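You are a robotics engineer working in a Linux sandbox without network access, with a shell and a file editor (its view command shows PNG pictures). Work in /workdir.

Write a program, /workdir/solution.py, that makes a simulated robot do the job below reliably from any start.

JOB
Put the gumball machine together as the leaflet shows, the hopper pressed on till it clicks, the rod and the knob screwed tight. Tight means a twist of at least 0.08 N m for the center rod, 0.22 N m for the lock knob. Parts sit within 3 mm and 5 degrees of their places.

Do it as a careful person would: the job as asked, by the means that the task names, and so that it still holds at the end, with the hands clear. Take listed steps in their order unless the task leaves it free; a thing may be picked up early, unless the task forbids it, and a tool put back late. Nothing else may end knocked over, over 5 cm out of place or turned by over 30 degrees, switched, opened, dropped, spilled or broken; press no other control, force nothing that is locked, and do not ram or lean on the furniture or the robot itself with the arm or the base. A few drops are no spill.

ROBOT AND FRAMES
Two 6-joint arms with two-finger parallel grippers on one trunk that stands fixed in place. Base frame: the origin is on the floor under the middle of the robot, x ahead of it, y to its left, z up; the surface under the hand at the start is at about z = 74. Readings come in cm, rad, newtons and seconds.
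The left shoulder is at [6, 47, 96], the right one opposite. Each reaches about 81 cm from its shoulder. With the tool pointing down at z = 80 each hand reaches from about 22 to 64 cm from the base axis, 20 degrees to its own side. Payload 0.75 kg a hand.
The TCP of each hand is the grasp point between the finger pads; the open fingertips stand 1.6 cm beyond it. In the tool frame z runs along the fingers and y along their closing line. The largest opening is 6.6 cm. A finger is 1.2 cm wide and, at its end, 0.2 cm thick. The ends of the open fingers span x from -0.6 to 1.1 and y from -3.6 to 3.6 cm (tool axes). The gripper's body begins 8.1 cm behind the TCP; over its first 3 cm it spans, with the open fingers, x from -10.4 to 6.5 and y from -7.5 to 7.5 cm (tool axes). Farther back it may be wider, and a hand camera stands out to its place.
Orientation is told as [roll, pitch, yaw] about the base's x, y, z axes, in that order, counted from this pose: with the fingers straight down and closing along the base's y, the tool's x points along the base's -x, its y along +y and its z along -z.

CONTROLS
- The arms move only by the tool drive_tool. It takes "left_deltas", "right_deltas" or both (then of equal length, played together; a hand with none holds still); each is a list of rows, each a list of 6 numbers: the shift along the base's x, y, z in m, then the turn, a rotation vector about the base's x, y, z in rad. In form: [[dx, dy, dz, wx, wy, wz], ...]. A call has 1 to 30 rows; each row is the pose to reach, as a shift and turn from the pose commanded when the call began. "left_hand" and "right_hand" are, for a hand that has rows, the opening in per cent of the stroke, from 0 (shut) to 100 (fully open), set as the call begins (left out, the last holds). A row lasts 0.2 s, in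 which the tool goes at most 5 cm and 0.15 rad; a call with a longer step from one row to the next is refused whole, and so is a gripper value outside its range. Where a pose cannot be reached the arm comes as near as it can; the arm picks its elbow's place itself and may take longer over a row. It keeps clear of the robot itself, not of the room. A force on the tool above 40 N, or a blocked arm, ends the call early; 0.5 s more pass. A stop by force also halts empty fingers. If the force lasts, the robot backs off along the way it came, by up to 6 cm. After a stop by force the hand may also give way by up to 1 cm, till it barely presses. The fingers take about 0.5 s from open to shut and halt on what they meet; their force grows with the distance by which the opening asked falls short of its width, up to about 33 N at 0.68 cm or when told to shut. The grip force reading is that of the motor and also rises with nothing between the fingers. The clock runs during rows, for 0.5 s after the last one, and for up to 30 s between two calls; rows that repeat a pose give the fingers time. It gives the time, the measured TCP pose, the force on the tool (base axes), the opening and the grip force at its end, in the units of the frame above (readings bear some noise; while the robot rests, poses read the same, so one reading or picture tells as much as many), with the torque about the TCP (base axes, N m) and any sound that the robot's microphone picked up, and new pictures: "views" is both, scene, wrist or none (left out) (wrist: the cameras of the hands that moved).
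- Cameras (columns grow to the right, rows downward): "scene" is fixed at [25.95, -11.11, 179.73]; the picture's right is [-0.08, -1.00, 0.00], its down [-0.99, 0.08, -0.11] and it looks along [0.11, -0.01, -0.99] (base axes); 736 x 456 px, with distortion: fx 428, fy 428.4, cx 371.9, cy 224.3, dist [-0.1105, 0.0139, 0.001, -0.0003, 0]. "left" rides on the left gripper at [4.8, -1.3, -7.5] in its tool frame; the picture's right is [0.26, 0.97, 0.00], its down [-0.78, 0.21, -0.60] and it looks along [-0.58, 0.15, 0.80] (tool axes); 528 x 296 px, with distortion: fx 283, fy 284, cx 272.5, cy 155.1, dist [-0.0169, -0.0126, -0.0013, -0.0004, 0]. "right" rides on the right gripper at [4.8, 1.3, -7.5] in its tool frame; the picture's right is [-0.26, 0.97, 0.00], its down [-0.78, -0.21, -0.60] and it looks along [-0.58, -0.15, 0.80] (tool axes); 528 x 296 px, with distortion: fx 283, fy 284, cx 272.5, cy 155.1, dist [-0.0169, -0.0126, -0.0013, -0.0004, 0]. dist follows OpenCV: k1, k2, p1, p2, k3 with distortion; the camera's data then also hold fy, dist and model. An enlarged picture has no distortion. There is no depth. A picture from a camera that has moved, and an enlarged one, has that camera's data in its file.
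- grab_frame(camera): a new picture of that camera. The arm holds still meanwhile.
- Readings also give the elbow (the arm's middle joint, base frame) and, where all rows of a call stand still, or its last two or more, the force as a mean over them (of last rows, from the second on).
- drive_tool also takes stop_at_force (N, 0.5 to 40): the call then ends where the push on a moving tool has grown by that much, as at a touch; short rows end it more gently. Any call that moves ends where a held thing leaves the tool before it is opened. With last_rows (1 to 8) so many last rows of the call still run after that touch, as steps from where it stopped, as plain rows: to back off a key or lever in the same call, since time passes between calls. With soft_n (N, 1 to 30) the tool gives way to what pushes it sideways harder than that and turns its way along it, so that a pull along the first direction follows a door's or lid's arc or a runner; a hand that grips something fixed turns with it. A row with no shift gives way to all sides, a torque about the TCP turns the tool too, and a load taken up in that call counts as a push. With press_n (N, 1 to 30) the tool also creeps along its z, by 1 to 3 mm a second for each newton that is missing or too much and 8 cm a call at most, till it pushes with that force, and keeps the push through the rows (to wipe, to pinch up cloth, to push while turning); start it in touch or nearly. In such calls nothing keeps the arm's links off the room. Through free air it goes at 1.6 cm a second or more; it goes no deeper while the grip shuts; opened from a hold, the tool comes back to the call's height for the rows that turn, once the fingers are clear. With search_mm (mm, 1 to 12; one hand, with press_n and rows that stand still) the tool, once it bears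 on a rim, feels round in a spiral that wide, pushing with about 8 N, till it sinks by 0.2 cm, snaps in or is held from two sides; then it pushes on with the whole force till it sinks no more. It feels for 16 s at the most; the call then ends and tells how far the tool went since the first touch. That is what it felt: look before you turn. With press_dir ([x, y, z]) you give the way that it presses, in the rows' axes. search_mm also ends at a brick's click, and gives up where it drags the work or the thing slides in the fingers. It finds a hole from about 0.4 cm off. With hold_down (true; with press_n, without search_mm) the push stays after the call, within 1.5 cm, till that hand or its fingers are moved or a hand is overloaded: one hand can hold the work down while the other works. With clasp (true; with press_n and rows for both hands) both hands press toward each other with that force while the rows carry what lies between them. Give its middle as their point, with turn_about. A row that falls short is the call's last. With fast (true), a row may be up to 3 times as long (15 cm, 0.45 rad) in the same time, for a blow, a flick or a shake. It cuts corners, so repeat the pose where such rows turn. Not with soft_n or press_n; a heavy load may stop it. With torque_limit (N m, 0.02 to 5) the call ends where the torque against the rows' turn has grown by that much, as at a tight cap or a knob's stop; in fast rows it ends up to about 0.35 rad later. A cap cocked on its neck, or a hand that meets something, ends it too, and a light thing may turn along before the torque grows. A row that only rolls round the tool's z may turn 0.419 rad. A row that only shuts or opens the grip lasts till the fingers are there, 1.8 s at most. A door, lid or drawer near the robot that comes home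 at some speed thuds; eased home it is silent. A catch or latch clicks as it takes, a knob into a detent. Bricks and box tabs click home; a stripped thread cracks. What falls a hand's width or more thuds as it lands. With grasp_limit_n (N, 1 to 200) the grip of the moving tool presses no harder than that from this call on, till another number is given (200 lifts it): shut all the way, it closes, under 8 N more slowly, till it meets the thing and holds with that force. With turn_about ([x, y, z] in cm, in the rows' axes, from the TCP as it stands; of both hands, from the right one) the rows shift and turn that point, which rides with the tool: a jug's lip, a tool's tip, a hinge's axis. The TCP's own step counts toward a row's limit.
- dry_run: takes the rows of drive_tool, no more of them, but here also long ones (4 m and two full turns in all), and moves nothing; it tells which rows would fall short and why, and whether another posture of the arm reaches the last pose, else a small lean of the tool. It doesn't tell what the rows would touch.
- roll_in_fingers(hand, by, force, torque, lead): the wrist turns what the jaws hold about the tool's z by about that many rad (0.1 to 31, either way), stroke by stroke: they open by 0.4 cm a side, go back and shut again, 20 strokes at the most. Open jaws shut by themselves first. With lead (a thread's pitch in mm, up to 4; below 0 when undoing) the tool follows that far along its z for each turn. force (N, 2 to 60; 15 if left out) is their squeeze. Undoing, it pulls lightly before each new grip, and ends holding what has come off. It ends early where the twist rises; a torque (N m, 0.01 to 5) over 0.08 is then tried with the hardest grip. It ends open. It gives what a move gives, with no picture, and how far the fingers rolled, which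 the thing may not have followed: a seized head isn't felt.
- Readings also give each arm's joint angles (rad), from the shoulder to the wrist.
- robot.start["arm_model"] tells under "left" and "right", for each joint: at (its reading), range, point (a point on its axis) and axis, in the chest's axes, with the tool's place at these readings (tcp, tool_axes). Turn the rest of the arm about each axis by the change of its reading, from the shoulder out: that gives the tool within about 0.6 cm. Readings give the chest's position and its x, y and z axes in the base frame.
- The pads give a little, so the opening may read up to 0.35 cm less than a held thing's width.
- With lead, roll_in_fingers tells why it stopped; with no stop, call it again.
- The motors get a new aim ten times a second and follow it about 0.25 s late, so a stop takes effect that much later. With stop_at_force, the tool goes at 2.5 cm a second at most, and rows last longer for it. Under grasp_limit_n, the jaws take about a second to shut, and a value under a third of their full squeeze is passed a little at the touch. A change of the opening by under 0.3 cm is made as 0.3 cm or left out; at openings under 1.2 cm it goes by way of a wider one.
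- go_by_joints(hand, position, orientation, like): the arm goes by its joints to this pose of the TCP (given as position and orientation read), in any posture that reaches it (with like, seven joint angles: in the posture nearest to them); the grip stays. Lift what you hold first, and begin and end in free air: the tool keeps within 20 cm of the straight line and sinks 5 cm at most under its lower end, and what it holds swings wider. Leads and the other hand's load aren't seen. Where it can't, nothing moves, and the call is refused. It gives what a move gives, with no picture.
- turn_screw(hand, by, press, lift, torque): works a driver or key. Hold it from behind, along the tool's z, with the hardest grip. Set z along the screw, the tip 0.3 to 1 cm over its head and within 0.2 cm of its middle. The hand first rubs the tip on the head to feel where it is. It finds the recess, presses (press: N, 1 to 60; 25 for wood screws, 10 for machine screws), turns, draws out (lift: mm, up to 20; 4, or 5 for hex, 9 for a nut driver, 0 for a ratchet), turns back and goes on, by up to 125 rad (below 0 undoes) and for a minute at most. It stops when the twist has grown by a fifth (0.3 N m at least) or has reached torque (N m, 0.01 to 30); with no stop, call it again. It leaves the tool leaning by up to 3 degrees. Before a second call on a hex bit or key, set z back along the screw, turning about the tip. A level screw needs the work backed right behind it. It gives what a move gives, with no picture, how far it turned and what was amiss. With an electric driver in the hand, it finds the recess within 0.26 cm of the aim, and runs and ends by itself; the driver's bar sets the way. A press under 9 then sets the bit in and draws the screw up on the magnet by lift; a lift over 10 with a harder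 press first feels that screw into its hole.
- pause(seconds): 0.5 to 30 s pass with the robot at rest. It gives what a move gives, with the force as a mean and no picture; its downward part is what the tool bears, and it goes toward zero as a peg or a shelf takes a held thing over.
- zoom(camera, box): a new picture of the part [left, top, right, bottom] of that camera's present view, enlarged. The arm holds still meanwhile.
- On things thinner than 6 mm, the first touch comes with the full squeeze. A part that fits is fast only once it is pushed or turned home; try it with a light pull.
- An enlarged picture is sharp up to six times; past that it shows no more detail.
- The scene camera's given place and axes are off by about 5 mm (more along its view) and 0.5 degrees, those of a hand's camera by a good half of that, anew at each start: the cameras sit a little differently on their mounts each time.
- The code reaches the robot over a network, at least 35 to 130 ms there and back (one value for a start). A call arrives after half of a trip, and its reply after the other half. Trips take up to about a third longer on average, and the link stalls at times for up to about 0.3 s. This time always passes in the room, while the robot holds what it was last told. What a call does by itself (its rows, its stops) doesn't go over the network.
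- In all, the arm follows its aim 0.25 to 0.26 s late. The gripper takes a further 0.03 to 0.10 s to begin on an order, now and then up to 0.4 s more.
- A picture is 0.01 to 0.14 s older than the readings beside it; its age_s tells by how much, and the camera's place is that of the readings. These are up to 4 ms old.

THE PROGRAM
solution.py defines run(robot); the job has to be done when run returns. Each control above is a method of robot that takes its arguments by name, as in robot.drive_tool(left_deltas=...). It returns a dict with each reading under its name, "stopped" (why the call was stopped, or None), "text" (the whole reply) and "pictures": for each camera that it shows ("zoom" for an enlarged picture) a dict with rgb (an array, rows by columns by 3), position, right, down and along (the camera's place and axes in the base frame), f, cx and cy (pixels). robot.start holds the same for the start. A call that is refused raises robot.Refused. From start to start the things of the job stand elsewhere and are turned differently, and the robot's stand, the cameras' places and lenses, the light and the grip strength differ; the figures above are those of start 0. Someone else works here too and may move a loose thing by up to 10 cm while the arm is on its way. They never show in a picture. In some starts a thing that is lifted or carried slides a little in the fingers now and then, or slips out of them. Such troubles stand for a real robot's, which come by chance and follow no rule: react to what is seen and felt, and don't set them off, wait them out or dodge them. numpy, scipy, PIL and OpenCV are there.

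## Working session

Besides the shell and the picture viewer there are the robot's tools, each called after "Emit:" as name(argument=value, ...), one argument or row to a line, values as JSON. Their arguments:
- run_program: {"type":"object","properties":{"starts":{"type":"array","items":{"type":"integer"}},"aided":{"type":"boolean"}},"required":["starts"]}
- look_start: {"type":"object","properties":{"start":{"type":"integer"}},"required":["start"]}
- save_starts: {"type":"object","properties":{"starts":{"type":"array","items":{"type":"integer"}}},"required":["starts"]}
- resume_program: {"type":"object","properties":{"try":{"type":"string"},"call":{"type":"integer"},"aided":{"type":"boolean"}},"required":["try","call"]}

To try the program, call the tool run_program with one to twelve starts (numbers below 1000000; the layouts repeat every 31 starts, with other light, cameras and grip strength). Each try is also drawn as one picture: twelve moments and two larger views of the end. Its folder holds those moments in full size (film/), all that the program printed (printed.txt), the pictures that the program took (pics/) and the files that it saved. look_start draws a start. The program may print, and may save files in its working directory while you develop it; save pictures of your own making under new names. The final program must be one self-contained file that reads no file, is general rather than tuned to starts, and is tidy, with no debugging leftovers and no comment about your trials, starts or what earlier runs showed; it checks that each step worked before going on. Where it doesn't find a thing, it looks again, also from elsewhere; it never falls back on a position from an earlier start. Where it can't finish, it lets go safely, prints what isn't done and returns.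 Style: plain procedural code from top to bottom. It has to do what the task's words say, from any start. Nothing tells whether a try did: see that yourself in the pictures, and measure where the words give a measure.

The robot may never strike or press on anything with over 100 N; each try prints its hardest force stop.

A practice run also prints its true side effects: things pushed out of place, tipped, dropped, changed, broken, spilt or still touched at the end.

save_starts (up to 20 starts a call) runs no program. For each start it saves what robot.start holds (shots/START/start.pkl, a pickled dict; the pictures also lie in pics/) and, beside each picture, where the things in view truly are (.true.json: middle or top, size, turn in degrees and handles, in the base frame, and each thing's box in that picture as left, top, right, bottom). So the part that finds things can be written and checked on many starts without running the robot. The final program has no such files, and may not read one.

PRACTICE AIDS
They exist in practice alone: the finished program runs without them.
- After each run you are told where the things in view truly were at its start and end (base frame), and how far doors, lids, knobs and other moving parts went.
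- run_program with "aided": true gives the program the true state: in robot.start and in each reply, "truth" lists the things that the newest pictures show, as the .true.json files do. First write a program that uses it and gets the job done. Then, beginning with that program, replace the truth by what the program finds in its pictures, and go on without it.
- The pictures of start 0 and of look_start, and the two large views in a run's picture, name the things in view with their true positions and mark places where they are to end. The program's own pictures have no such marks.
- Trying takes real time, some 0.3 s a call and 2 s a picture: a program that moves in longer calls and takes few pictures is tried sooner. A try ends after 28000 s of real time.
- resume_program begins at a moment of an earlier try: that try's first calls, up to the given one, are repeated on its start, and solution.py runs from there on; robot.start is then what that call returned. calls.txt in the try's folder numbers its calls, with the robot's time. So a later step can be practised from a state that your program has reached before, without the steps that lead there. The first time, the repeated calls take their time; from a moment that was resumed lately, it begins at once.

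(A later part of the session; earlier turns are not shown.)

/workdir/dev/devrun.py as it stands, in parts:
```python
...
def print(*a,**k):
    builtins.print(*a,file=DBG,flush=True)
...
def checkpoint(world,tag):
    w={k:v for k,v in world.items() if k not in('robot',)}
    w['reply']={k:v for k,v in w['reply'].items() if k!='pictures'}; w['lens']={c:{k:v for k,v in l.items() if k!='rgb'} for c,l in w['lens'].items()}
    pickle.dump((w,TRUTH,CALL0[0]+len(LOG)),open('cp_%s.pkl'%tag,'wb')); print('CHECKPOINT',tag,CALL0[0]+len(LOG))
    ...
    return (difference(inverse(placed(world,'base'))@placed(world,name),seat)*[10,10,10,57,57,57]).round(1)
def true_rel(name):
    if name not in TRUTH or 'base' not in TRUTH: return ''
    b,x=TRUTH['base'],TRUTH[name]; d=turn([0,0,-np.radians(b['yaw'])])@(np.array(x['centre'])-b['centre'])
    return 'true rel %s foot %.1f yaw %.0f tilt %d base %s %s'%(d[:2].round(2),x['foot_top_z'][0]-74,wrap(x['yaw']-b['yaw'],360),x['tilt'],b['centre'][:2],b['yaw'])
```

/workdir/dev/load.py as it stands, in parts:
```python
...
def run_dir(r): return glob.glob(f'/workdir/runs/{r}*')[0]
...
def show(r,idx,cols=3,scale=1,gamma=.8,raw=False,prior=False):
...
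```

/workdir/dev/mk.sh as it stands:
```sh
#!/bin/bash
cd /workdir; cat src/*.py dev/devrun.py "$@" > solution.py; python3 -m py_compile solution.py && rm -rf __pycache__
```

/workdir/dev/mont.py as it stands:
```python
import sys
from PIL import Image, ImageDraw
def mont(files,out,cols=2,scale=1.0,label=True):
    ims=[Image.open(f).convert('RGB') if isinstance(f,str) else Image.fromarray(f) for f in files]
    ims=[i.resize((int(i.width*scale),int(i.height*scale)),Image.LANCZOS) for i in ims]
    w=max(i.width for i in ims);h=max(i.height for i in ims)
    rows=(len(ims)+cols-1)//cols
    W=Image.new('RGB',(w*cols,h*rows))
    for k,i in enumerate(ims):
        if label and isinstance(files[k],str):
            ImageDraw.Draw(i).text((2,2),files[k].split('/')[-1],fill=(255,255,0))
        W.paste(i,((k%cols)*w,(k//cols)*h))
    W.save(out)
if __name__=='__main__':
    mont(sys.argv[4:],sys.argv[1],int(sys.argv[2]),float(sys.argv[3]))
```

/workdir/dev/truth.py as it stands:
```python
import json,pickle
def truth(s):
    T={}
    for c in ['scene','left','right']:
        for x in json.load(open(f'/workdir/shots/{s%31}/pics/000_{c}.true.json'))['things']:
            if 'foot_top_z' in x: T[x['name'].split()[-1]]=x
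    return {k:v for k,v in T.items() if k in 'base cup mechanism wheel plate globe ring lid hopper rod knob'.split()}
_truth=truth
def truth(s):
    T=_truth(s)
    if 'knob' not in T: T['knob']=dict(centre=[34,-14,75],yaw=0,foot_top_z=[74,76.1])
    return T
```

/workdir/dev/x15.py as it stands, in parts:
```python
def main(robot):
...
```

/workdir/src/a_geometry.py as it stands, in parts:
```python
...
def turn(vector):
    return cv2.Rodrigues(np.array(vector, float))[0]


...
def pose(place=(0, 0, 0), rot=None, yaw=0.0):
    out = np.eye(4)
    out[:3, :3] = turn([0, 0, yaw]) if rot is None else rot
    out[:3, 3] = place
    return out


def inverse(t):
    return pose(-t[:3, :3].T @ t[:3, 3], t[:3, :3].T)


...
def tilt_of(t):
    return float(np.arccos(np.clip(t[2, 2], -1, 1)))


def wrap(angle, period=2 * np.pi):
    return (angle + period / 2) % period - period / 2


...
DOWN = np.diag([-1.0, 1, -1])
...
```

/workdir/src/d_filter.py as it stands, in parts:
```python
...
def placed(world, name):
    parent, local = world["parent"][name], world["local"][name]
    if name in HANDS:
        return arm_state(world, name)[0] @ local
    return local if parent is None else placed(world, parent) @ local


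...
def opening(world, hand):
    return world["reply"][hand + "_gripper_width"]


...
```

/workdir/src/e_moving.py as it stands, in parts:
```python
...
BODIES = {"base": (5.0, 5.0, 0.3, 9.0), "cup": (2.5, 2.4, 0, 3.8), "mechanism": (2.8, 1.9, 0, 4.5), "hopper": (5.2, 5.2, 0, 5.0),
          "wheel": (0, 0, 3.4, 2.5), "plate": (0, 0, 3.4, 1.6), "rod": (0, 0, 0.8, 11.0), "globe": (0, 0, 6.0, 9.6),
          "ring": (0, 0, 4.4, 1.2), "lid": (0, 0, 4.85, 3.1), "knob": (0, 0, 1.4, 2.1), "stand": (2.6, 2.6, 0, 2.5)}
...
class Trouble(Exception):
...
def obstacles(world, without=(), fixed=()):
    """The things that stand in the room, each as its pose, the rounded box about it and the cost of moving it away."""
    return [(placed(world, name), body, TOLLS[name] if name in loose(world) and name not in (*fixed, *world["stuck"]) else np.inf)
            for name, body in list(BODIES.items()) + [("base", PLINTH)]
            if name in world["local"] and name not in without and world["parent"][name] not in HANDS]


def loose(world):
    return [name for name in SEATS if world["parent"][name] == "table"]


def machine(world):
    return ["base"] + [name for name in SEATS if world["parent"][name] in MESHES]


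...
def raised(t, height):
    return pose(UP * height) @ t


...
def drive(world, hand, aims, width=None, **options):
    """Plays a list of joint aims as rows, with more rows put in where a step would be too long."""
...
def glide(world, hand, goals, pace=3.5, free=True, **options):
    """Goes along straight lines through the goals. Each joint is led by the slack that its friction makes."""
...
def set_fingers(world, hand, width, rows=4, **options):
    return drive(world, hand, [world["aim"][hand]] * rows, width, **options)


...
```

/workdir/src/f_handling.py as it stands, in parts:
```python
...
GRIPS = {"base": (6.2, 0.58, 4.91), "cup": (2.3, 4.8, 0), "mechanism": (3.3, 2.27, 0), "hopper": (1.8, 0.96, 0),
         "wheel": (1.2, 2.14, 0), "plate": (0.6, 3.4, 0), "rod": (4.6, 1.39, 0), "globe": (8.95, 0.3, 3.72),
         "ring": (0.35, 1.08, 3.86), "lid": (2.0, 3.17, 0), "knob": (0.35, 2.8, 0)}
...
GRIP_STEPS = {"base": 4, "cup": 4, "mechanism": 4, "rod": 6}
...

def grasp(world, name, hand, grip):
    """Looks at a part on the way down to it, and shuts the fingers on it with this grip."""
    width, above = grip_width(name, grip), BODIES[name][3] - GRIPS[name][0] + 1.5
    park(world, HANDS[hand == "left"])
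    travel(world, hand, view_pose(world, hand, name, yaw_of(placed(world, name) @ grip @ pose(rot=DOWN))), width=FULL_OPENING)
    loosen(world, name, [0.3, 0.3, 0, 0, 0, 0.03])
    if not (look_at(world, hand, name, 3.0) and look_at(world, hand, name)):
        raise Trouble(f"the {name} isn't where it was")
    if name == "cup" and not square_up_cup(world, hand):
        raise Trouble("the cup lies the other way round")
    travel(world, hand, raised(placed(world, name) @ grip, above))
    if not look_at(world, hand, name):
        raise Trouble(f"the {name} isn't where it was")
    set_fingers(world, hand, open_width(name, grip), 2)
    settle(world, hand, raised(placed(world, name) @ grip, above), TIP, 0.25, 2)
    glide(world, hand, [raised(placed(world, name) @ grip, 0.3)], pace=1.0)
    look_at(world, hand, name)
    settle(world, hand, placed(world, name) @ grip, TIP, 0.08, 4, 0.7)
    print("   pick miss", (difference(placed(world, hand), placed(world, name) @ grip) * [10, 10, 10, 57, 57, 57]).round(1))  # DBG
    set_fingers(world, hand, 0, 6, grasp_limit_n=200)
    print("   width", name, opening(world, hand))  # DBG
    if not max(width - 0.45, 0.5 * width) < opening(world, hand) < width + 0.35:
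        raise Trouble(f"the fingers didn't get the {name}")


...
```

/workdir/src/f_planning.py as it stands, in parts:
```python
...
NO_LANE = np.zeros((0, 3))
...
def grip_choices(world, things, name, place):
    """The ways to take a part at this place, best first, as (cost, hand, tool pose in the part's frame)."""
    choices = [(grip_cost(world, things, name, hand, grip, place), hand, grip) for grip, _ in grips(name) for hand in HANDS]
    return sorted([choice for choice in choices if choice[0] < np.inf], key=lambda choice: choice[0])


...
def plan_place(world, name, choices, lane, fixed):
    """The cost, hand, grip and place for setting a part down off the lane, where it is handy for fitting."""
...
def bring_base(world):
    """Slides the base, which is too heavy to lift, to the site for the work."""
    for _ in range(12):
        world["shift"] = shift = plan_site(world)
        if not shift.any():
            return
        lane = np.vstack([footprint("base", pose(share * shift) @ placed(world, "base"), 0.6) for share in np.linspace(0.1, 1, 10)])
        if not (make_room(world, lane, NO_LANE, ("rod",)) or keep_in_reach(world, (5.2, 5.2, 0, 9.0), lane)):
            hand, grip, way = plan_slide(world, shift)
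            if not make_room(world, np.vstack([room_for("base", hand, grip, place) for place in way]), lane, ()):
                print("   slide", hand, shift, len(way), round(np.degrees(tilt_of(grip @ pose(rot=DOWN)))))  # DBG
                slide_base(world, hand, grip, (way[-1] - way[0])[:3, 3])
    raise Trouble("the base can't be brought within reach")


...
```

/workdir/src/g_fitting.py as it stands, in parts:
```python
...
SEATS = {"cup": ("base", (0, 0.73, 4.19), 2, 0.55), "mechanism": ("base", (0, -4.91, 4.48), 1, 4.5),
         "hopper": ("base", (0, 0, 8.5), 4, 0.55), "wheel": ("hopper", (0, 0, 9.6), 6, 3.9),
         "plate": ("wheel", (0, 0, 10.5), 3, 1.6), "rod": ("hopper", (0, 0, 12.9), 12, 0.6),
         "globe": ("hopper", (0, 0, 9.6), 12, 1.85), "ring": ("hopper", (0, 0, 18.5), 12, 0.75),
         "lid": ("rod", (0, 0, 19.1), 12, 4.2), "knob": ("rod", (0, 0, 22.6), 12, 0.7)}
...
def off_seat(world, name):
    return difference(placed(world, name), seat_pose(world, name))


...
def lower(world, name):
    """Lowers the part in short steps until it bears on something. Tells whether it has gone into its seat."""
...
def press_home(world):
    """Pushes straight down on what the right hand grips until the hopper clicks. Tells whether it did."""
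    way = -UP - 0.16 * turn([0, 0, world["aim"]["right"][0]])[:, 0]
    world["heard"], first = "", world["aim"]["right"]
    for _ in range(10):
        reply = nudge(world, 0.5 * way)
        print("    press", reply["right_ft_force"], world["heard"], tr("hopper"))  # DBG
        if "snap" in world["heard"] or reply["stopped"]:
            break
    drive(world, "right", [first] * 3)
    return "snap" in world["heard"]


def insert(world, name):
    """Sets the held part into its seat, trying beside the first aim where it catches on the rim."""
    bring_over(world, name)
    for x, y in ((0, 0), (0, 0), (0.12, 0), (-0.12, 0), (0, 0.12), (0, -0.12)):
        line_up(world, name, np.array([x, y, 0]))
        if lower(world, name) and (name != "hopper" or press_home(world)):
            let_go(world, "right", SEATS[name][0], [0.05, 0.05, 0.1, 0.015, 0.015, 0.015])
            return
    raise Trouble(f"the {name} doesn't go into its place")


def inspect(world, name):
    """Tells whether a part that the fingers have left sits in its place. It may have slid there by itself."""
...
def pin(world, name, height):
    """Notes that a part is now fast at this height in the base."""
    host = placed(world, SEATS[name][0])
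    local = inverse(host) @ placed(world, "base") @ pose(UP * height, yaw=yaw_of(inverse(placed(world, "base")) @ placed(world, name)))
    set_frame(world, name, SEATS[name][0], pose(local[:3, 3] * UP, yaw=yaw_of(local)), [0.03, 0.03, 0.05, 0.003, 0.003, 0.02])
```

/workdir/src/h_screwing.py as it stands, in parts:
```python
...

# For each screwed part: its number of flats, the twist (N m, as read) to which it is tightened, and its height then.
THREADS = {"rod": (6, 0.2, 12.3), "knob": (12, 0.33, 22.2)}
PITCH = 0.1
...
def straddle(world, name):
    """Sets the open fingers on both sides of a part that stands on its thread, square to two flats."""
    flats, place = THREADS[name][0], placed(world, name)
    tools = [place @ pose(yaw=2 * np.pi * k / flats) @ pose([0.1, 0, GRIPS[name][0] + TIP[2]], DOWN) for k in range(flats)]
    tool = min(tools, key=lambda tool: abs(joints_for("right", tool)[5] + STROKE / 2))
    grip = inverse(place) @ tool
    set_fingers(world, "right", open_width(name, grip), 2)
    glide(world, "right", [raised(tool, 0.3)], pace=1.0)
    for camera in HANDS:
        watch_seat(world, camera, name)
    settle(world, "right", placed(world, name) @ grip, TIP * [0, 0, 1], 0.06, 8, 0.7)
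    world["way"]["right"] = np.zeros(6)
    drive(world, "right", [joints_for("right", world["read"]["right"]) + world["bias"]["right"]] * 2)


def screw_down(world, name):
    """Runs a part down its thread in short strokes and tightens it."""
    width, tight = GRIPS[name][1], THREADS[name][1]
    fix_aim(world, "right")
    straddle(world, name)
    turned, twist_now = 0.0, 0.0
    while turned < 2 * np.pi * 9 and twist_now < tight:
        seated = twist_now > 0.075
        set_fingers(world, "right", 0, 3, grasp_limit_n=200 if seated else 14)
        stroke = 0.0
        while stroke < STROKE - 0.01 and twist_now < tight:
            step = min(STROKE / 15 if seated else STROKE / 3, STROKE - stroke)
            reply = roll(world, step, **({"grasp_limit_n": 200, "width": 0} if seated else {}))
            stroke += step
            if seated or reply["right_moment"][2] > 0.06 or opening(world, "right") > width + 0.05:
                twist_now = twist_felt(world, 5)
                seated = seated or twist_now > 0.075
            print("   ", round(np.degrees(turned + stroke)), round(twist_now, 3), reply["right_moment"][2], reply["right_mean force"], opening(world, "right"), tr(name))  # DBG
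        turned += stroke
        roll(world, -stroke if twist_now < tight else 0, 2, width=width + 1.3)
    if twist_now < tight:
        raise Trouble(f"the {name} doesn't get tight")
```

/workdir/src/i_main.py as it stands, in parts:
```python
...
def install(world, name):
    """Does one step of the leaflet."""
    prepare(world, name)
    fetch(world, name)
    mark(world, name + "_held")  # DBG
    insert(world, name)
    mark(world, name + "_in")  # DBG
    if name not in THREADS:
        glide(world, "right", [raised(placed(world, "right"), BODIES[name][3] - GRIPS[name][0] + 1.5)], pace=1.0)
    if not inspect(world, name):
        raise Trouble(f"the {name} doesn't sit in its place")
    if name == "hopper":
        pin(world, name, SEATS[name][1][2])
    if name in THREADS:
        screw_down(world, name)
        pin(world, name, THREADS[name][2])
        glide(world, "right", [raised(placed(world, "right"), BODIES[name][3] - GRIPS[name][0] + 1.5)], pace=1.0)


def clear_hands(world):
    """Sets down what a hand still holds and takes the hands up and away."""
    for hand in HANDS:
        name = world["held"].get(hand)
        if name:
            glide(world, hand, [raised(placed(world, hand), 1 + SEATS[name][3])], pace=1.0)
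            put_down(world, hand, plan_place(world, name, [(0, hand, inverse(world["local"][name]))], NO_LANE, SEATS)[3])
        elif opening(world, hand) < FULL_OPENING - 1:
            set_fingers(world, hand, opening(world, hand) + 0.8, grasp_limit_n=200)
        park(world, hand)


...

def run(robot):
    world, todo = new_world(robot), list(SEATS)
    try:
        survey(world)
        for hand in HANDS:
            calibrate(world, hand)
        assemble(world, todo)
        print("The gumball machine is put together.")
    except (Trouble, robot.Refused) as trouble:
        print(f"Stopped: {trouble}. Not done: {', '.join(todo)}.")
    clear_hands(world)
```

```bash
cd /workdir; python3 - <<'EOF'
def sub(p,a,b):
    s=open(p).read(); assert s.count(a)==1,(p,a,s.count(a)); open(p,'w').write(s.replace(a,b))
sub('src/h_screwing.py','''    """Sets the open fingers on both sides of a part that stands on its thread, square to two flats."""
    flats, place = THREADS[name][0], placed(world, name)
''','''    """Sets the open fingers, upright, on both sides of a part that stands in its place, square to two flats."""
    flats, place = GRIP_STEPS.get(name, 12), placed(world, name)
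''')
sub('src/h_screwing.py','''# For each screwed part: its number of flats, the twist (N m, as read) to which it is tightened, and its height then.
THREADS = {"rod": (6, 0.2, 12.3), "knob": (12, 0.33, 22.2)}''','''# For each screwed part: the twist (N m, as read) to which it is tightened, and its height then.
THREADS = {"rod": (0.2, 12.3), "knob": (0.33, 22.2)}''')
sub('src/h_screwing.py','THREADS[name][1]\n','THREADS[name][0]\n')
sub('src/i_main.py','THREADS[name][2]','THREADS[name][1]')
sub('src/g_fitting.py','''        if lower(world, name) and (name != "hopper" or press_home(world)):
''','''        if lower(world, name):
''')
sub('src/g_fitting.py','''    """Pushes straight down on what the right hand grips until the hopper clicks. Tells whether it did."""
''','''    """Takes the hopper by its post and pushes straight down until it clicks."""
    straddle(world, "hopper")
    set_fingers(world, "right", 0, 5, grasp_limit_n=200)
''')
sub('src/g_fitting.py','''    drive(world, "right", [first] * 3)
    return "snap" in world["heard"]
''','''    drive(world, "right", [first] * 3)
    set_fingers(world, "right", GRIPS["hopper"][1] + 1.3)
    if "snap" not in world["heard"]:
        raise Trouble("the hopper doesn't click")
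''')
sub('src/i_main.py','''    if name not in THREADS:
        glide(world, "right", [raised(placed(world, "right"), BODIES[name][3] - GRIPS[name][0] + 1.5)], pace=1.0)
    if not inspect(world, name):
        raise Trouble(f"the {name} doesn't sit in its place")
    if name == "hopper":
        pin(world, name, SEATS[name][1][2])
    if name in THREADS:
        screw_down(world, name)
        pin(world, name, THREADS[name][1])
        glide(world, "right", [raised(placed(world, "right"), BODIES[name][3] - GRIPS[name][0] + 1.5)], pace=1.0)
''','''    fasten(world, name)


def fasten(world, name):
    if name not in ("hopper", *THREADS):
        draw_back(world, name)
    if not inspect(world, name):
        raise Trouble(f"the {name} doesn't sit in its place")
    if name == "hopper":
        press_home(world)
        pin(world, name, SEATS[name][1][2])
        draw_back(world, name)
    if name in THREADS:
        screw_down(world, name)
        pin(world, name, THREADS[name][1])
        draw_back(world, name)


def draw_back(world, name):
    glide(world, "right", [raised(placed(world, "right"), BODIES[name][3] - GRIPS[name][0] + 1.5)], pace=1.0)
''')
sub('src/i_main.py','''plan_place(world, name, [(0, hand, inverse(world["local"][name]))], NO_LANE, SEATS)[3])''','''world["taken from"])''')
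sub('src/f_handling.py','''    grasp(world, name, hand, grip)
    take_along''','''    grasp(world, name, hand, grip)
    if name in loose(world):
        world["taken from"] = placed(world, name)
    take_along''')
sub('src/f_planning.py','''        if not shift.any():
            return''','''        if not shift.any():
            return''')
sub('dev/devrun.py','''def run(robot):
    t0''','''real_run=run
def run(robot):
    t0''')
open('dev/xlib4.py','w').write('''def true_rel(name):
    if name not in TRUTH or 'base' not in TRUTH: return ''
    b,x=TRUTH['base'],TRUTH[name]; d=turn([0,0,-np.radians(b['yaw'])])@(np.array(x['centre'])-b['centre'])
    return 'true rel %s foot %.1f yaw %.0f tilt %d base %s %s'%(d[:2].round(2),x['foot_top_z'][0]-74,wrap(x['yaw']-b['yaw'],360),x['tilt'],b['centre'][:2],b['yaw'])
def tr(n): x=TRUTH.get(n); return x and (x['centre'],x['yaw'])
def true_w(name):
    if name not in TRUTH or 'base' not in TRUTH: return ''
    x=TRUTH[name]; b=TRUTH['base']; d=np.array(x['centre'])-b['centre']
    return 'TRUE %s foot %.1f yaw %.0f tilt %d'%(d[:2].round(1),x['foot_top_z'][0]-74,x['yaw']-b['yaw'],x['tilt'])
def report(world,tag,name):
    print('  ',tag,name,(off_seat(world,name)*[10,10,10,57,57,57]).round(1),true_w(name),'w',opening(world,'right'))
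MARKS={}
def mark(world,tag):
    MARKS[tag]=MARKS.get(tag,0)+1
    print('T',world['reply']['clock'],end=' '); checkpoint(world,tag+('' if MARKS[tag]==1 else str(MARKS[tag])))
''')
open('dev/xfull.py','w').write('''def main(robot): real_run(robot)
''')
EOF
dev/mk.sh dev/xlib4.py dev/xfull.py; grep -n "clock" dev/*.py | head -3; df -h /workdir | tail -1; du -sh runs
```

```text
dev/devrun.py:23:            extra=[l for l in rep['text'].split('\n') if not l.startswith(('left','right','chest','clock','truth','picture','zoom','1','2','3','4','5','6')) and l.strip()]
dev/vis.py:56:    """A solid through counter-clockwise loops of equal length, listed bottom, outside, top."""
dev/x10.py:9:    p=world['read'][hand]; t=world['reply']['clock']; r=sync(world,hand); say('sync',(difference(world['read'][hand],p)*[10,10,10,57,57,57]).round(1),r['clock']-t)
/dev/vda        252G  3.0G   79G   4% /
1.2G	runs
```

Emit:
run_program(
  starts=[8],
  aided=true,
)

```text
start 8: the program ran to its end; ended at 462 s after 330 calls; force stops 0; side effects: none; picture: runs/040_start8/film.png
truly, at the start (base frame, cm): machine base middle [46.7, -16.3, 78.5], turned -91.0 degrees; coin cup middle [35.6, -6.9, 75.9], turned -178.0 degrees; coin mechanism middle [29.0, 11.3, 76.2], turned -101.0 degrees; candy wheel middle [63.8, -5.4, 75.2], turned -75.0 degrees; brush plate middle [53.9, 8.7, 74.8], turned 17.0 degrees; globe middle [56.4, -44.5, 78.8], turned 139.0 degrees; sealing ring middle [32.3, -23.5, 74.6], turned -44.0 degrees; machine lid middle [39.2, -41.7, 75.5], turned 56.0 degrees; hopper middle [41.8, 9.2, 76.5], turned 164.0 degrees; center rod middle [58.3, -27.5, 79.9], turned 90.0 degrees; lock knob middle [60.7, -13.8, 75.0], turned -14.0 degrees
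truly, at the end (base frame, cm): machine base middle [46.3, -16.7, 78.5], turned -92.0 degrees; coin cup middle [47.2, -16.7, 80.1], turned 88.0 degrees; coin mechanism middle [41.2, -16.5, 80.6], turned -91.0 degrees; candy wheel middle [63.8, -5.4, 75.2], turned -75.0 degrees; brush plate middle [53.9, 8.7, 74.8], turned 17.0 degrees; globe middle [56.4, -44.5, 78.8], turned 139.0 degrees; sealing ring middle [32.3, -23.5, 74.6], turned -44.0 degrees; machine lid middle [39.2, -41.7, 75.5], turned 56.0 degrees; hopper middle [46.3, -16.7, 85.0], turned 88.0 degrees; center rod middle [58.3, -27.5, 79.9], turned 90.0 degrees; lock knob middle [60.7, -13.8, 75.0], turned -14.0 degrees; green lead middle [36.0, -66.5, 74.3]; green plug middle [46.7, -61.3, 74.6], turned -90.0 degrees; green plug middle [46.7, -71.7, 74.6], turned -90.0 degrees; green tray middle [51.6, 44.5, 75.4], turned -90.0 degrees; blue plug middle [46.8, -78.3, 74.6], turned -90.0 degrees
```

```bash
cd /workdir/runs/040_start8; cat printed.txt | tail -20; grep -v "^   obs\|tried" dbg.txt | cut -c1-220 | tail -120
```

```text
    low 0.35 0.01 [-0.8 -0.6  6.4] [-0.07, 0.19, 0.76]
    low 0.7 0.1 [-0.1 -0.6  3.8] [0.63, 0.56, 1.48]
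    low 1.05 0.07 [-0.5 -0.9  0. ] [0.87, 0.75, 2.57]
    low 1.4 0.4 [ 0.1 -0.5 -0.2] [-0.79, -0.69, 8.01]
    low 1.75 0.7 [ 0.9  0.2 -0.6] [-0.9, -0.83, 12.63]
   not seen by both cup
   not seen by both cup
   not seen by both cup
   lowered cup [ 0.6 -0.6 -1.3 -0.7  3.6 -0.6] TRUE [0.8 0. ] foot 4.2 yaw 180 tilt 1 w 4.88
T 173.3
CHECKPOINT cup_in 137
   inspected cup [ 1.1 -0.5 -1.  -0.7  0.4 -0.2] TRUE [0.8 0. ] foot 4.2 yaw 180 tilt 0 w 5.98
T 175.3
CHECKPOINT mechanism 141
   relay mechanism 0.7 left [29.75  0.5 ] 0
   pick miss [-0.1 -0.2  0.1  0.3  0.2 -0.1]
   width mechanism 5.54
   fetch mechanism 0.6 0
   pick miss [-1.2  0.5 -0.9 -0.1 -0.   0.1]
   width mechanism 2.3
T 252.3
CHECKPOINT mechanism_held 187
   over mechanism [ 0.5 -3.  67.2 -2.2  0.5 -0. ] TRUE [-5.1  0. ] foot 11.0 yaw 0 tilt 1 w 2.3
   lined mechanism [ 0.1 -0.3 49.5  0.1  0.2 -0.1] TRUE [-5.2  0.1] foot 9.2 yaw 0 tilt 2 w 2.3
    low 0.35 0.05 [-0.1  0.2 46.4] [0.67, 0.69, -0.15]
    low 0.7 0.08 [-0.3  0.1 43.3] [0.37, 0.48, -0.32]
    low 1.05 0.04 [-0.2 -0.  39.3] [0.75, 0.58, 0.0]
    low 1.4 0.08 [-0.3 -0.3 36.2] [0.51, 0.4, -0.34]
    low 1.75 0.14 [-0.2 -0.5 33.3] [0.53, 0.46, 0.04]
    low 2.1 0.04 [-0.1 -0.2 28.8] [0.43, 0.16, -0.3]
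    low 2.45 0.09 [ 0.2  0.  25.8] [0.3, 0.78, -0.85]
    low 2.8 0.01 [-0.  -0.  21.5] [0.39, 0.49, -0.44]
    low 3.15 0.07 [-0.  -0.3 18.6] [-0.5, -0.69, -0.75]
    low 3.5 0.14 [ 0.5  0.  15.8] [0.04, 0.37, -0.13]
    low 3.85 0.07 [ 0.3  0.4 11.6] [-0.66, 0.26, 0.46]
    low 4.2 0.07 [0.5 0.3 8.1] [0.01, 0.0, -0.26]
    low 4.55 0.1 [0.3 0.3 4.9] [0.04, 0.25, 0.01]
    low 4.9 0.03 [0.2 0.5 0.7] [0.69, -0.29, 3.23]
    low 5.25 0.32 [0.5 1.6 0.1] [0.52, 1.09, 9.49]
    low 5.6 0.66 [ 0.7  1.7 -0. ] [-0.68, -1.02, 15.45]
   lowered mechanism [ 0.1 -0.1 -0.1 -0.9  0.8  0.2] TRUE [-5.1  0.1] foot 4.4 yaw 1 tilt 0 w 2.3
T 294.5
CHECKPOINT mechanism_in 218
   inspected mechanism [-0.3  0.2 -0.2 -1.   1.   0.2] TRUE [-5.1  0.1] foot 4.4 yaw 1 tilt 0 w 3.4
T 296.3
CHECKPOINT hopper 222
   stuck wheel
   fetch hopper 4.0 28
   pick miss [ 0.6 -0.5 -0.2 -0.   0.2 -0.1]
   width hopper 0.91
T 333.2
CHECKPOINT hopper_held 243
   over hopper [-2.3  0.5 27.8  0.6  0.2  0.5] TRUE [-0.3  0.1] foot 11.2 yaw 181 tilt 0 w 0.91
   lined hopper [ 0.1  1.3  8.3 -0.4 -0.1  0. ] TRUE [0.  0.2] foot 9.3 yaw 180 tilt 0 w 0.91
   lined hopper [-0.4  1.   9.3 -0.3  0.1  0.1] TRUE [-0.1  0.2] foot 9.5 yaw 180 tilt 0 w 0.91
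   lined hopper [ 0.3  0.5  9.6 -0.  -0.1 -0.1] TRUE [0.  0.1] foot 9.5 yaw 180 tilt 0 w 0.91
    low 0.35 0.14 [0.2 0.1 7.5] [0.43, 0.72, -0.56]
    low 0.7 0.15 [0.7 0.3 4.1] [0.07, -0.03, 0.31]
    low 1.05 0.22 [ 0.9 -0.9  1.2] [-2.39, -1.21, 3.06]
    low 1.4 0.55 [ 1.3 -0.7  1. ] [-5.19, -2.31, 10.92]
    low 1.75 0.89 [ 1.8 -0.8  1. ] [-7.54, -3.69, 14.45]
   lowered hopper [ 0.6 -0.3  0.8 -0.5  0.3 -0. ] TRUE [0.1 0. ] foot 8.6 yaw 180 tilt 0 w 0.91
T 404.8
CHECKPOINT hopper_in 286
   inspected hopper [-0.  -0.   1.4 -0.2  0.2 -0. ] TRUE [0. 0.] foot 8.6 yaw 180 tilt 0 w 2.02
    press [-0.9, 0.2, 0.9]   ([46.8, -16.3, 85.1], 89.0)
    press [-1.8, -1.7, 12.2]    ([46.8, -16.3, 85.1], 89.0)
    press [-2.5, -2.1, 14.7]     ([46.8, -16.2, 85.1], 89.0)
    press [-1.9, -2.3, 16.9]      ([46.8, -16.2, 85.1], 89.0)
    press [-2.5, -1.8, 18.0]       ([46.8, -16.2, 85.1], 89.0)
    press [-2.5, -2.7, 18.7]        ([46.8, -16.2, 85.1], 89.0)
    press [-2.4, -3.5, 19.3]         ([46.8, -16.2, 85.1], 89.0)
   #309 drive_tool: heard: snap
    press [-6.0, -4.6, 28.2]         snap ([46.7, -16.3, 85.0], 89.0)
T 441.3
CHECKPOINT wheel 312
   stuck wheel
   stuck wheel
   stuck wheel
   stuck wheel
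   stuck wheel
   stuck wheel
wheel: the wheel can't be brought within reach; trying again
T 453.2
CHECKPOINT wheel2 318
   stuck wheel
   stuck wheel
   stuck wheel
   stuck wheel
   stuck wheel
   stuck wheel
wheel: the wheel can't be brought within reach; trying again
T 455.4
CHECKPOINT wheel3 321
   stuck wheel
   stuck wheel
   stuck wheel
   stuck wheel
   stuck wheel
   stuck wheel
wheel: the wheel can't be brought within reach; trying again
T 457.7
CHECKPOINT wheel4 324
   stuck wheel
   stuck wheel
   stuck wheel
   stuck wheel
   stuck wheel
   stuck wheel
wheel: the wheel can't be brought within reach; trying again
T 459.9
CHECKPOINT wheel5 327
   stuck wheel
   stuck wheel
   stuck wheel
   stuck wheel
   stuck wheel
   stuck wheel
Stopped: the wheel can't be brought within reach. Not done: wheel, plate, rod, globe, ring, lid, knob.
cpu 31 calls 330
```

```bash
cd /workdir/runs/040_start8; grep -v "^   obs\|tried" dbg.txt | cut -c1-220 | head -40; cat /workdir/dev/plansim.py /workdir/dev/planview.py /workdir/dev/ps.sh
```

```text
T 25.8
CHECKPOINT cup 28
   fetch cup 1.1 0
   cup merits [np.float64(0.5318370097222413), np.float64(0.406579445256302)]
   pick miss [-0.5 -0.  -0.5  0.  -0.1  0.2]
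   width cup 4.88
T 54.8
CHECKPOINT cup_held 47
   over cup [-2.5  1.  62.6  0.7 -1.   2.1] TRUE [0.5 0.1] foot 10.4 yaw 183 tilt 2 w 4.88
   lined cup [ 1.4  1.1  8.2  0.5  0.4 -0.2] TRUE [0.9 0.1] foot 4.9 yaw 181 tilt 2 w 4.88
   not seen by both cup
   not seen by both cup
   not seen by both cup
   lined cup [-0.5 -3.   9.3 -1.1 -0.7  2.2] TRUE [0.7 0. ] foot 5.1 yaw 181 tilt 2 w 4.88
   not seen by both cup
   lined cup [-0.3  3.4 10.5  0.2 -0.2 -0.7] TRUE [0.7 0.3] foot 5.2 yaw 179 tilt 1 w 4.88
   not seen by both cup
   not seen by both cup
   not seen by both cup
   lined cup [ 0.4 -2.6  9.7 -0.4  0.3 -1.1] TRUE [0.8 0. ] foot 5.1 yaw 180 tilt 2 w 4.88
   not seen by both cup
   not seen by both cup
   lined cup [ 0.4  5.7 10.   0.4 -1.2  0.9] TRUE [0.7 0.5] foot 5.1 yaw 181 tilt 1 w 4.88
   not seen by both cup
   not seen by both cup
   lined cup [-0.7  0.   9.8 -0.   1.1 -0.4] TRUE [0.7 0. ] foot 5.2 yaw 180 tilt 1 w 4.88
    low 0.35 0.01 [-0.8 -0.6  6.4] [-0.07, 0.19, 0.76]
    low 0.7 0.1 [-0.1 -0.6  3.8] [0.63, 0.56, 1.48]
    low 1.05 0.07 [-0.5 -0.9  0. ] [0.87, 0.75, 2.57]
    low 1.4 0.4 [ 0.1 -0.5 -0.2] [-0.79, -0.69, 8.01]
    low 1.75 0.7 [ 0.9  0.2 -0.6] [-0.9, -0.83, 12.63]
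   not seen by both cup
   not seen by both cup
   not seen by both cup
   lowered cup [ 0.6 -0.6 -1.3 -0.7  3.6 -0.6] TRUE [0.8 0. ] foot 4.2 yaw 180 tilt 1 w 4.88
T 173.3
CHECKPOINT cup_in 137
   inspected cup [ 1.1 -0.5 -1.  -0.7  0.4 -0.2] TRUE [0.8 0. ] foot 4.2 yaw 180 tilt 0 w 5.98
T 175.3
CHECKPOINT mechanism 141
from load import *
import load,builtins
REL={'hopper':(-24,6,10,45,67),'lid':(-27,-13,-26,-3,70),'cup':(-29,5,-8,43,68),'mechanism':(-29,4,8,42,67),'ring':(-30,-4,-15,36,70),'knob':(-30,9,-5,33,69),'plate':(-28,10,8,43,70),'wheel':(-31,8,-6,42,73),'base':(-22,0,1,22,64),'globe':(-11,6,-23,-11,63)}
def layout(s):
    w=world_of(s%31)
    if s<31: return w
    rg=np.random.default_rng(s); rod=placed(w,'rod')[:3,3]
    for n in REL: del w['local'][n]
    for n in ['base','globe','hopper','lid','ring','wheel','plate','cup','mechanism','knob']:
        for k in range(2000):
            a,b,c,d,f=REL[n]; T=pose([rod[0]+rg.uniform(a,b),rod[1]+rg.uniform(c,d),74],yaw=rg.uniform(0,6.3)); F=footprint(n,T)
            if min(from_shoulder(T[:3,3],h) for h in HANDS)<f and F[:,0].min()>max(rod[0]-35,21) and F[:,0].max()<rod[0]+11.5 and min(sideways_gap(t,F).min() for t in obstacles(w))>2: break
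        set_frame(w,n,'table',pose(-74*UP)@T,np.zeros(6))
    return w
def sim(s,verbose=False):
    w=layout(s); log=[]; rod=placed(w,'rod')[:3,3]
    mark_out(w,~((GRID[...,1]<rod[1]-32)&(GRID[...,0]<rod[0]-9))&~((GRID[...,1]<rod[1]-28)&(GRID[...,0]>rod[0]-5)))
    load.print=builtins.print if verbose else lambda *a:None
    def pick_(w,name,hand,grip):
        view_pose(w,hand,name,yaw_of(placed(w,name)@grip@pose(rot=DOWN)))
        w['held'][hand]=name; w['g']=(hand[0],round(np.degrees(tilt_of(grip@pose(rot=DOWN)))))
    def put_(w,hand,place):
        n=w['held'].pop(hand); set_frame(w,n,'table',pose(-74*UP)@place,np.zeros(6)); log.append('%s>%s%d'%(n[:2],*w['g']))
    def slide_(w,hand,grip,shift):
        w['local']['base']=pose(shift)@w['local']['base']; log.append('S%s%.0f/%d'%(hand[0],length(shift),np.degrees(tilt_of(grip@pose(rot=DOWN)))))
    load.pick=pick_; load.put_down=put_; load.slide_base=slide_; load.review=lambda w:None
    try:
        for name in SEATS:
            prepare(w,name); fetch(w,name); w['held'].clear()
            if w['g'][1]: log.append('%s~%d'%(name[:2],w['g'][1]))
            S=seat_pose(w,name); host=SEATS[name][0]
            w['read']['right']=pose(S[:3,3]+5*UP,DOWN); watch_pose(w,S[:3,3]+UP*SEATS[name][3])
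            set_frame(w,name,host,inverse(placed(w,host))@S,np.zeros(6))
    except Trouble as t: log.append('TROUBLE %s: %s'%(name,t))
    return log,w
if __name__=='__main__':
    for s in eval(sys.argv[1]):
        t=time.time(); log,w=sim(s,len(sys.argv)>2); builtins.print(s,' '.join(log),placed(w,'base')[:2,3].round(),'%ds'%(time.time()-t),flush=True)
from plansim import *
def top(w,title):
    im=np.full((300,470,3),255,np.uint8); P=lambda p:tuple(np.int32([(40-p[1])*4.7,(78-p[0])*4.7]))
    g=SPOTS
    for p in g[inside_area(w,g)>0]: cv2.circle(im,P(p),1,(200,200,200),-1)
    for r in (51.5,58): cv2.circle(im,P(SHOULDER['right']),int(r*4.7),(0,160,0),1)
    cv2.circle(im,P(SHOULDER['left']),int(58*4.7),(0,0,255),1)
    for n in BODIES:
        if w['parent'][n]=='table':
            cv2.polylines(im,[np.array([P(p) for p in footprint(n,placed(w,n))])],True,(0,0,0),1); cv2.putText(im,n[:3],P(placed(w,n)[:3,3]+[0,2,0]),0,.35,(200,0,0))
    cv2.putText(im,title,(2,12),0,.38,(0,0,0)); return im
ims=[]
for s in eval(sys.argv[1]):
    log,w=sim(s); ims.append(top(w,'%d '%s+' '.join(log)))
mont(ims,'/tmp/a.png',3)
#!/bin/bash
cd /workdir; export OMP_NUM_THREADS=1 OPENBLAS_NUM_THREADS=1
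dev/py dev/plansim.py "range($1,$2,2)" > /tmp/o0 2>&1 & dev/py dev/plansim.py "range($1+1,$2,2)" > /tmp/o1 2>&1; wait; cat /tmp/o0 /tmp/o1 | sort -n
```

View /workdir/runs/040_start8/film.png

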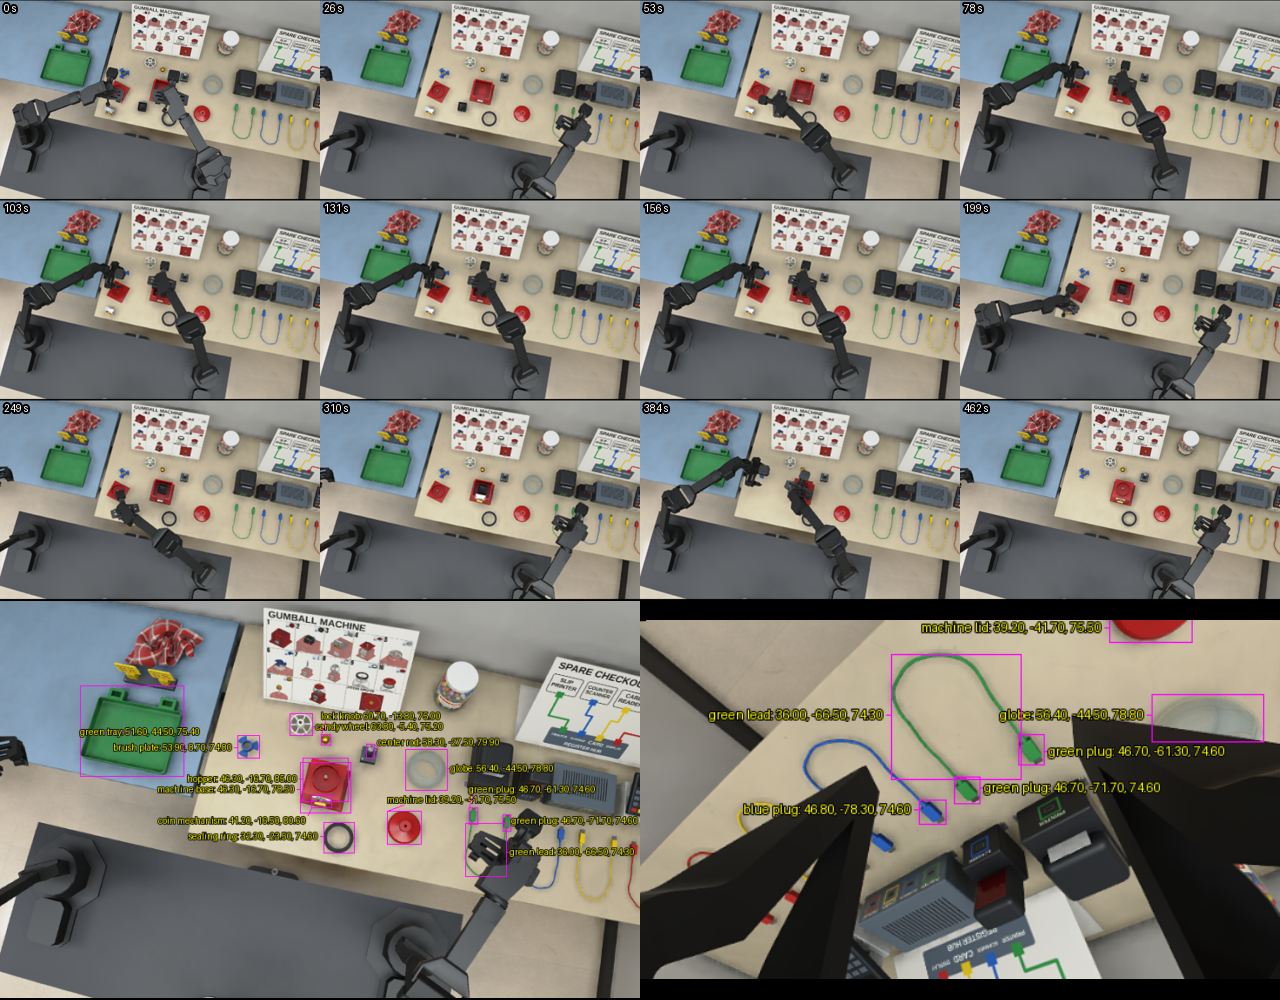

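```bash
cd /workdir; cat > dev/q1.py <<'EOF'
from load import *
for tag in ['cup','mechanism','hopper','wheel']:
    w,t,n=pickle.load(open(run_dir('040')+f'/cp_{tag}.pkl','rb'))
    print(tag,'base',placed(w,'base')[:3,3],'wheel',placed(w,'wheel')[:3,3],'knob',placed(w,'knob')[:3,3],'back',w['back'])
    for body in (None,(5.2,5.2,0,9.),(5.2,5.2,0,13.5)):
        things=obstacles(w,machine(w)+['wheel'])+([(placed(w,'base'),body,np.inf)] if body else [])
        c=grip_choices(w,things,'wheel',placed(w,'wheel')); print('  ',body,len(c),[(round(x[0],1),x[1],round(np.degrees(tilt_of(x[2]@pose(rot=DOWN))))) for x in c[:3]])
EOF
dev/py dev/q1.py
```

```text
cup base [ 45.72 -15.75  73.98] wheel [62.87 -4.74 73.98] knob [ 59.79 -13.16  73.98] back 67.74569127296297
   None 9 [(np.float64(2.5), 'right', 36), (np.float64(2.7), 'right', 36), (np.float64(3.0), 'right', 43)]
   (5.2, 5.2, 0, 9.0) 3 [(np.float64(3.2), 'right', 36), (np.float64(3.5), 'right', 36), (np.float64(3.6), 'right', 43)]
   (5.2, 5.2, 0, 13.5) 2 [(np.float64(3.2), 'right', 36), (np.float64(3.5), 'right', 36)]
mechanism base [ 47.33 -16.48  74.03] wheel [64.46 -5.6  74.03] knob [ 61.29 -14.    74.03] back 67.74569127296297
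   None 6 [(np.float64(3.2), 'right', 43), (np.float64(3.4), 'right', 43), (np.float64(3.5), 'right', 43)]
   (5.2, 5.2, 0, 9.0) 1 [(np.float64(3.7), 'right', 43)]
   (5.2, 5.2, 0, 13.5) 0 []
hopper base [ 47.35 -16.69  74.04] wheel [64.5  -5.68 74.04] knob [ 61.34 -14.08  74.04] back 67.74569127296297
   None 6 [(np.float64(3.2), 'right', 43), (np.float64(3.4), 'right', 43), (np.float64(3.5), 'right', 43)]
   (5.2, 5.2, 0, 9.0) 2 [(np.float64(3.7), 'right', 43), (np.float64(4.1), 'right', 43)]
   (5.2, 5.2, 0, 13.5) 0 []
wheel base [ 47.36 -16.64  74.03] wheel [64.5  -5.81 74.03] knob [ 61.34 -14.2   74.03] back 67.74569127296297
   None 6 [(np.float64(3.2), 'right', 43), (np.float64(3.4), 'right', 43), (np.float64(3.4), 'right', 43)]
   (5.2, 5.2, 0, 9.0) 1 [(np.float64(3.7), 'right', 43)]
   (5.2, 5.2, 0, 13.5) 0 []
```

```bash
cd /workdir/runs/040_start8; awk '/CHECKPOINT cup_held/,/low 0.35/' dbg.txt | cut -c1-120 | head -64
```

```text
CHECKPOINT cup_held 47
   obs33 #50 right cup n417 m0.40 s0 [-0.5  0.2  0.3  0.2  0.7  0. ]
   obs34 #50 right base n164 m0.67 s8 [ 2.2 -0.1  1.5  0.3  0.1 -2.9]
   obs35 #51 left base n306 m0.67 s16 [-0.4  1.5 11.2 -1.6  3.6  4.4]
   obs36 #51 left cup n170 m0.61 s10 [-1.1 -0.3  0.7  0.6 -1.  -0.1]
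   over cup [-2.5  1.  62.6  0.7 -1.   2.1] TRUE [0.5 0.1] foot 10.4 yaw 183 tilt 2 w 4.88
   obs37 #61 left cup n40 m0.38 s2 [ 0.6 -0.2 -0.2  0.3  0.1 -0.2]
   obs38 #61 left base n391 m0.61 s10 [-0.2  1.1  0.  -0.2 -0.   0.3]
   obs39 #62 right cup n425 m0.31 s1 [-0.1  0.  -0.  -0.   0.2  0.1]
   obs40 #62 right base n292 m0.67 s24 [ 0.4 -0.6  0.7  0.2 -0.2 -0.3]
   lined cup [ 1.4  1.1  8.2  0.5  0.4 -0.2] TRUE [0.9 0.1] foot 4.9 yaw 181 tilt 2 w 4.88
   obs41 #71 left cup n79 m0.46 s6 [ 0.8 -0.2  0.2 -0.3 -0.5 -0.6]
   obs42 #71 left base n384 m0.63 s2 [-0.1  0.2  0.3 -0.  -0.   0. ]
   obs43 #72 right cup n427 m0.29 s1 [ 0.  -0.  -0.1  0.  -0.1  0.3]
   obs44 #72 right base n288 m0.67 s10 [ 0.6 -0.1 -0.1  0.1 -0.  -0.2]
   not seen by both cup
   obs45 #73 left cup n75 m0.49 s1 [-0.5 -1.2  0.6 -1.1 -1.1  2.4]
   obs46 #73 left base n379 m0.64 s1 [ 0.   0.1  0.1 -0.  -0.   0. ]
   obs47 #74 right cup n424 m0.26 s4 [ 0.   1.6  0.1  0.3  0.3 -0.3]
   obs48 #74 right base n299 m0.67 s2 [ 0.   0.   0.   0.1  0.1 -0.1]
   not seen by both cup
   obs49 #75 left cup n83 m0.49 s0 [-0.3 -1.6 -0.9  0.5  0.7  0.3]
   obs50 #75 left base n378 m0.62 s0 [-0.   0.1 -0.   0.  -0.   0. ]
   obs51 #76 right cup n425 m0.28 s10 [ 0.1  3.   0.3  0.3  0.5 -0.6]
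   obs52 #76 right base n296 m0.65 s1 [ 0.   0.  -0.   0.   0.1 -0.1]
   not seen by both cup
   lined cup [-0.5 -3.   9.3 -1.1 -0.7  2.2] TRUE [0.7 0. ] foot 5.1 yaw 181 tilt 2 w 4.88
   obs53 #85 left cup n67 m0.48 s1 [ 0.4  0.  -0.1  0.2 -0.1 -0.1]
   obs54 #85 left base n373 m0.64 s0 [ 0.   0.1 -0.1  0.  -0.   0. ]
   obs55 #86 right cup n420 m0.26 s5 [ 0.2  2.   0.2  0.2  0.3 -0.1]
   obs56 #86 right base n296 m0.71 s6 [ 0.4  0.1  0.3  0.   0.1 -0.2]
   not seen by both cup
   obs57 #87 left cup n72 m0.45 s0 [ 0.2 -0.2 -0.3  0.1 -0.4  0.5]
   obs58 #87 left base n384 m0.62 s0 [-0.  0.  0.  0. -0. -0.]
   obs59 #88 right cup n417 m0.30 s9 [-0.2  2.8  0.3  0.2  0.2 -1. ]
   obs60 #88 right base n293 m0.74 s1 [ 0.  -0.   0.   0.   0.1 -0.1]
   lined cup [-0.3  3.4 10.5  0.2 -0.2 -0.7] TRUE [0.7 0.3] foot 5.2 yaw 179 tilt 1 w 4.88
   obs61 #92 left cup n72 m0.45 s1 [ 0.1 -0.   0.1 -0.1  0.2  0.3]
   obs62 #92 left base n388 m0.63 s0 [-0.   0.1 -0.1  0.  -0.  -0. ]
   obs63 #93 right cup n419 m0.28 s1 [ 0.   0.1  0.  -0.  -0.1 -0.2]
   obs64 #93 right base n299 m0.72 s1 [ 0.1 -0.1 -0.   0.   0.1 -0. ]
   not seen by both cup
   obs65 #94 left cup n68 m0.44 s0 [ 0.  -0.4 -0.  -0.   0.1  0.3]
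   obs66 #94 left base n395 m0.62 s0 [ 0.  0.  0.  0. -0. -0.]
   obs67 #95 right cup n421 m0.27 s2 [-0.1  0.5  0.   0.  -0.  -0.5]
   obs68 #95 right base n302 m0.72 s1 [-0.   0.  -0.   0.   0.1 -0. ]
   not seen by both cup
   obs69 #96 left cup n68 m0.44 s1 [ 0.1 -2.2 -0.3 -0.1  0.1 -1.6]
   obs70 #96 left base n396 m0.61 s0 [ 0.  0.  0.  0.  0. -0.]
   obs71 #97 right cup n422 m0.29 s6 [-0.1  2.5  0.4  0.1 -0.3  0.1]
   obs72 #97 right base n314 m0.71 s1 [-0.  -0.   0.   0.   0.1 -0. ]
   not seen by both cup
   lined cup [ 0.4 -2.6  9.7 -0.4  0.3 -1.1] TRUE [0.8 0. ] foot 5.1 yaw 180 tilt 2 w 4.88
   obs73 #106 left cup n73 m0.46 s1 [-0.2 -1.3 -0.3 -0.   0.1 -0.4]
   obs74 #106 left base n379 m0.62 s2 [-0.2  0.1  0.  -0.  -0.  -0. ]
   obs75 #107 right cup n417 m0.30 s14 [-0.4  3.8  0.3  0.2  0.1  0.3]
   obs76 #107 right base n292 m0.76 s1 [-0.  -0.2 -0.   0.   0.1 -0.1]
   not seen by both cup
   obs77 #108 left cup n71 m0.45 s0 [ 0.5 -0.9  0.  -0.  -0.7 -0.3]
   obs78 #108 left base n397 m0.62 s0 [-0.   0.1  0.   0.  -0.  -0. ]
   obs79 #109 right cup n417 m0.25 s10 [-0.2  4.5  0.5  0.3  0.1 -0.3]
   obs80 #109 right base n299 m0.73 s1 [-0.  -0.  -0.   0.   0.1 -0. ]
   not seen by both cup
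   obs81 #110 left cup n74 m0.51 s0 [-0.5  0.5  0.3 -0.1 -0.7  2. ]
```

```bash
cd /workdir; cat > dev/sh.py <<'EOF'
from load import *
a=sys.argv; show(a[1],eval(a[2]),**eval('dict(%s)'%(a[3] if len(a)>3 else '')))
EOF
dev/py dev/sh.py 040 "[33,37,39,45,47,51]" "gamma=.55"
```

```text
(no output)
```

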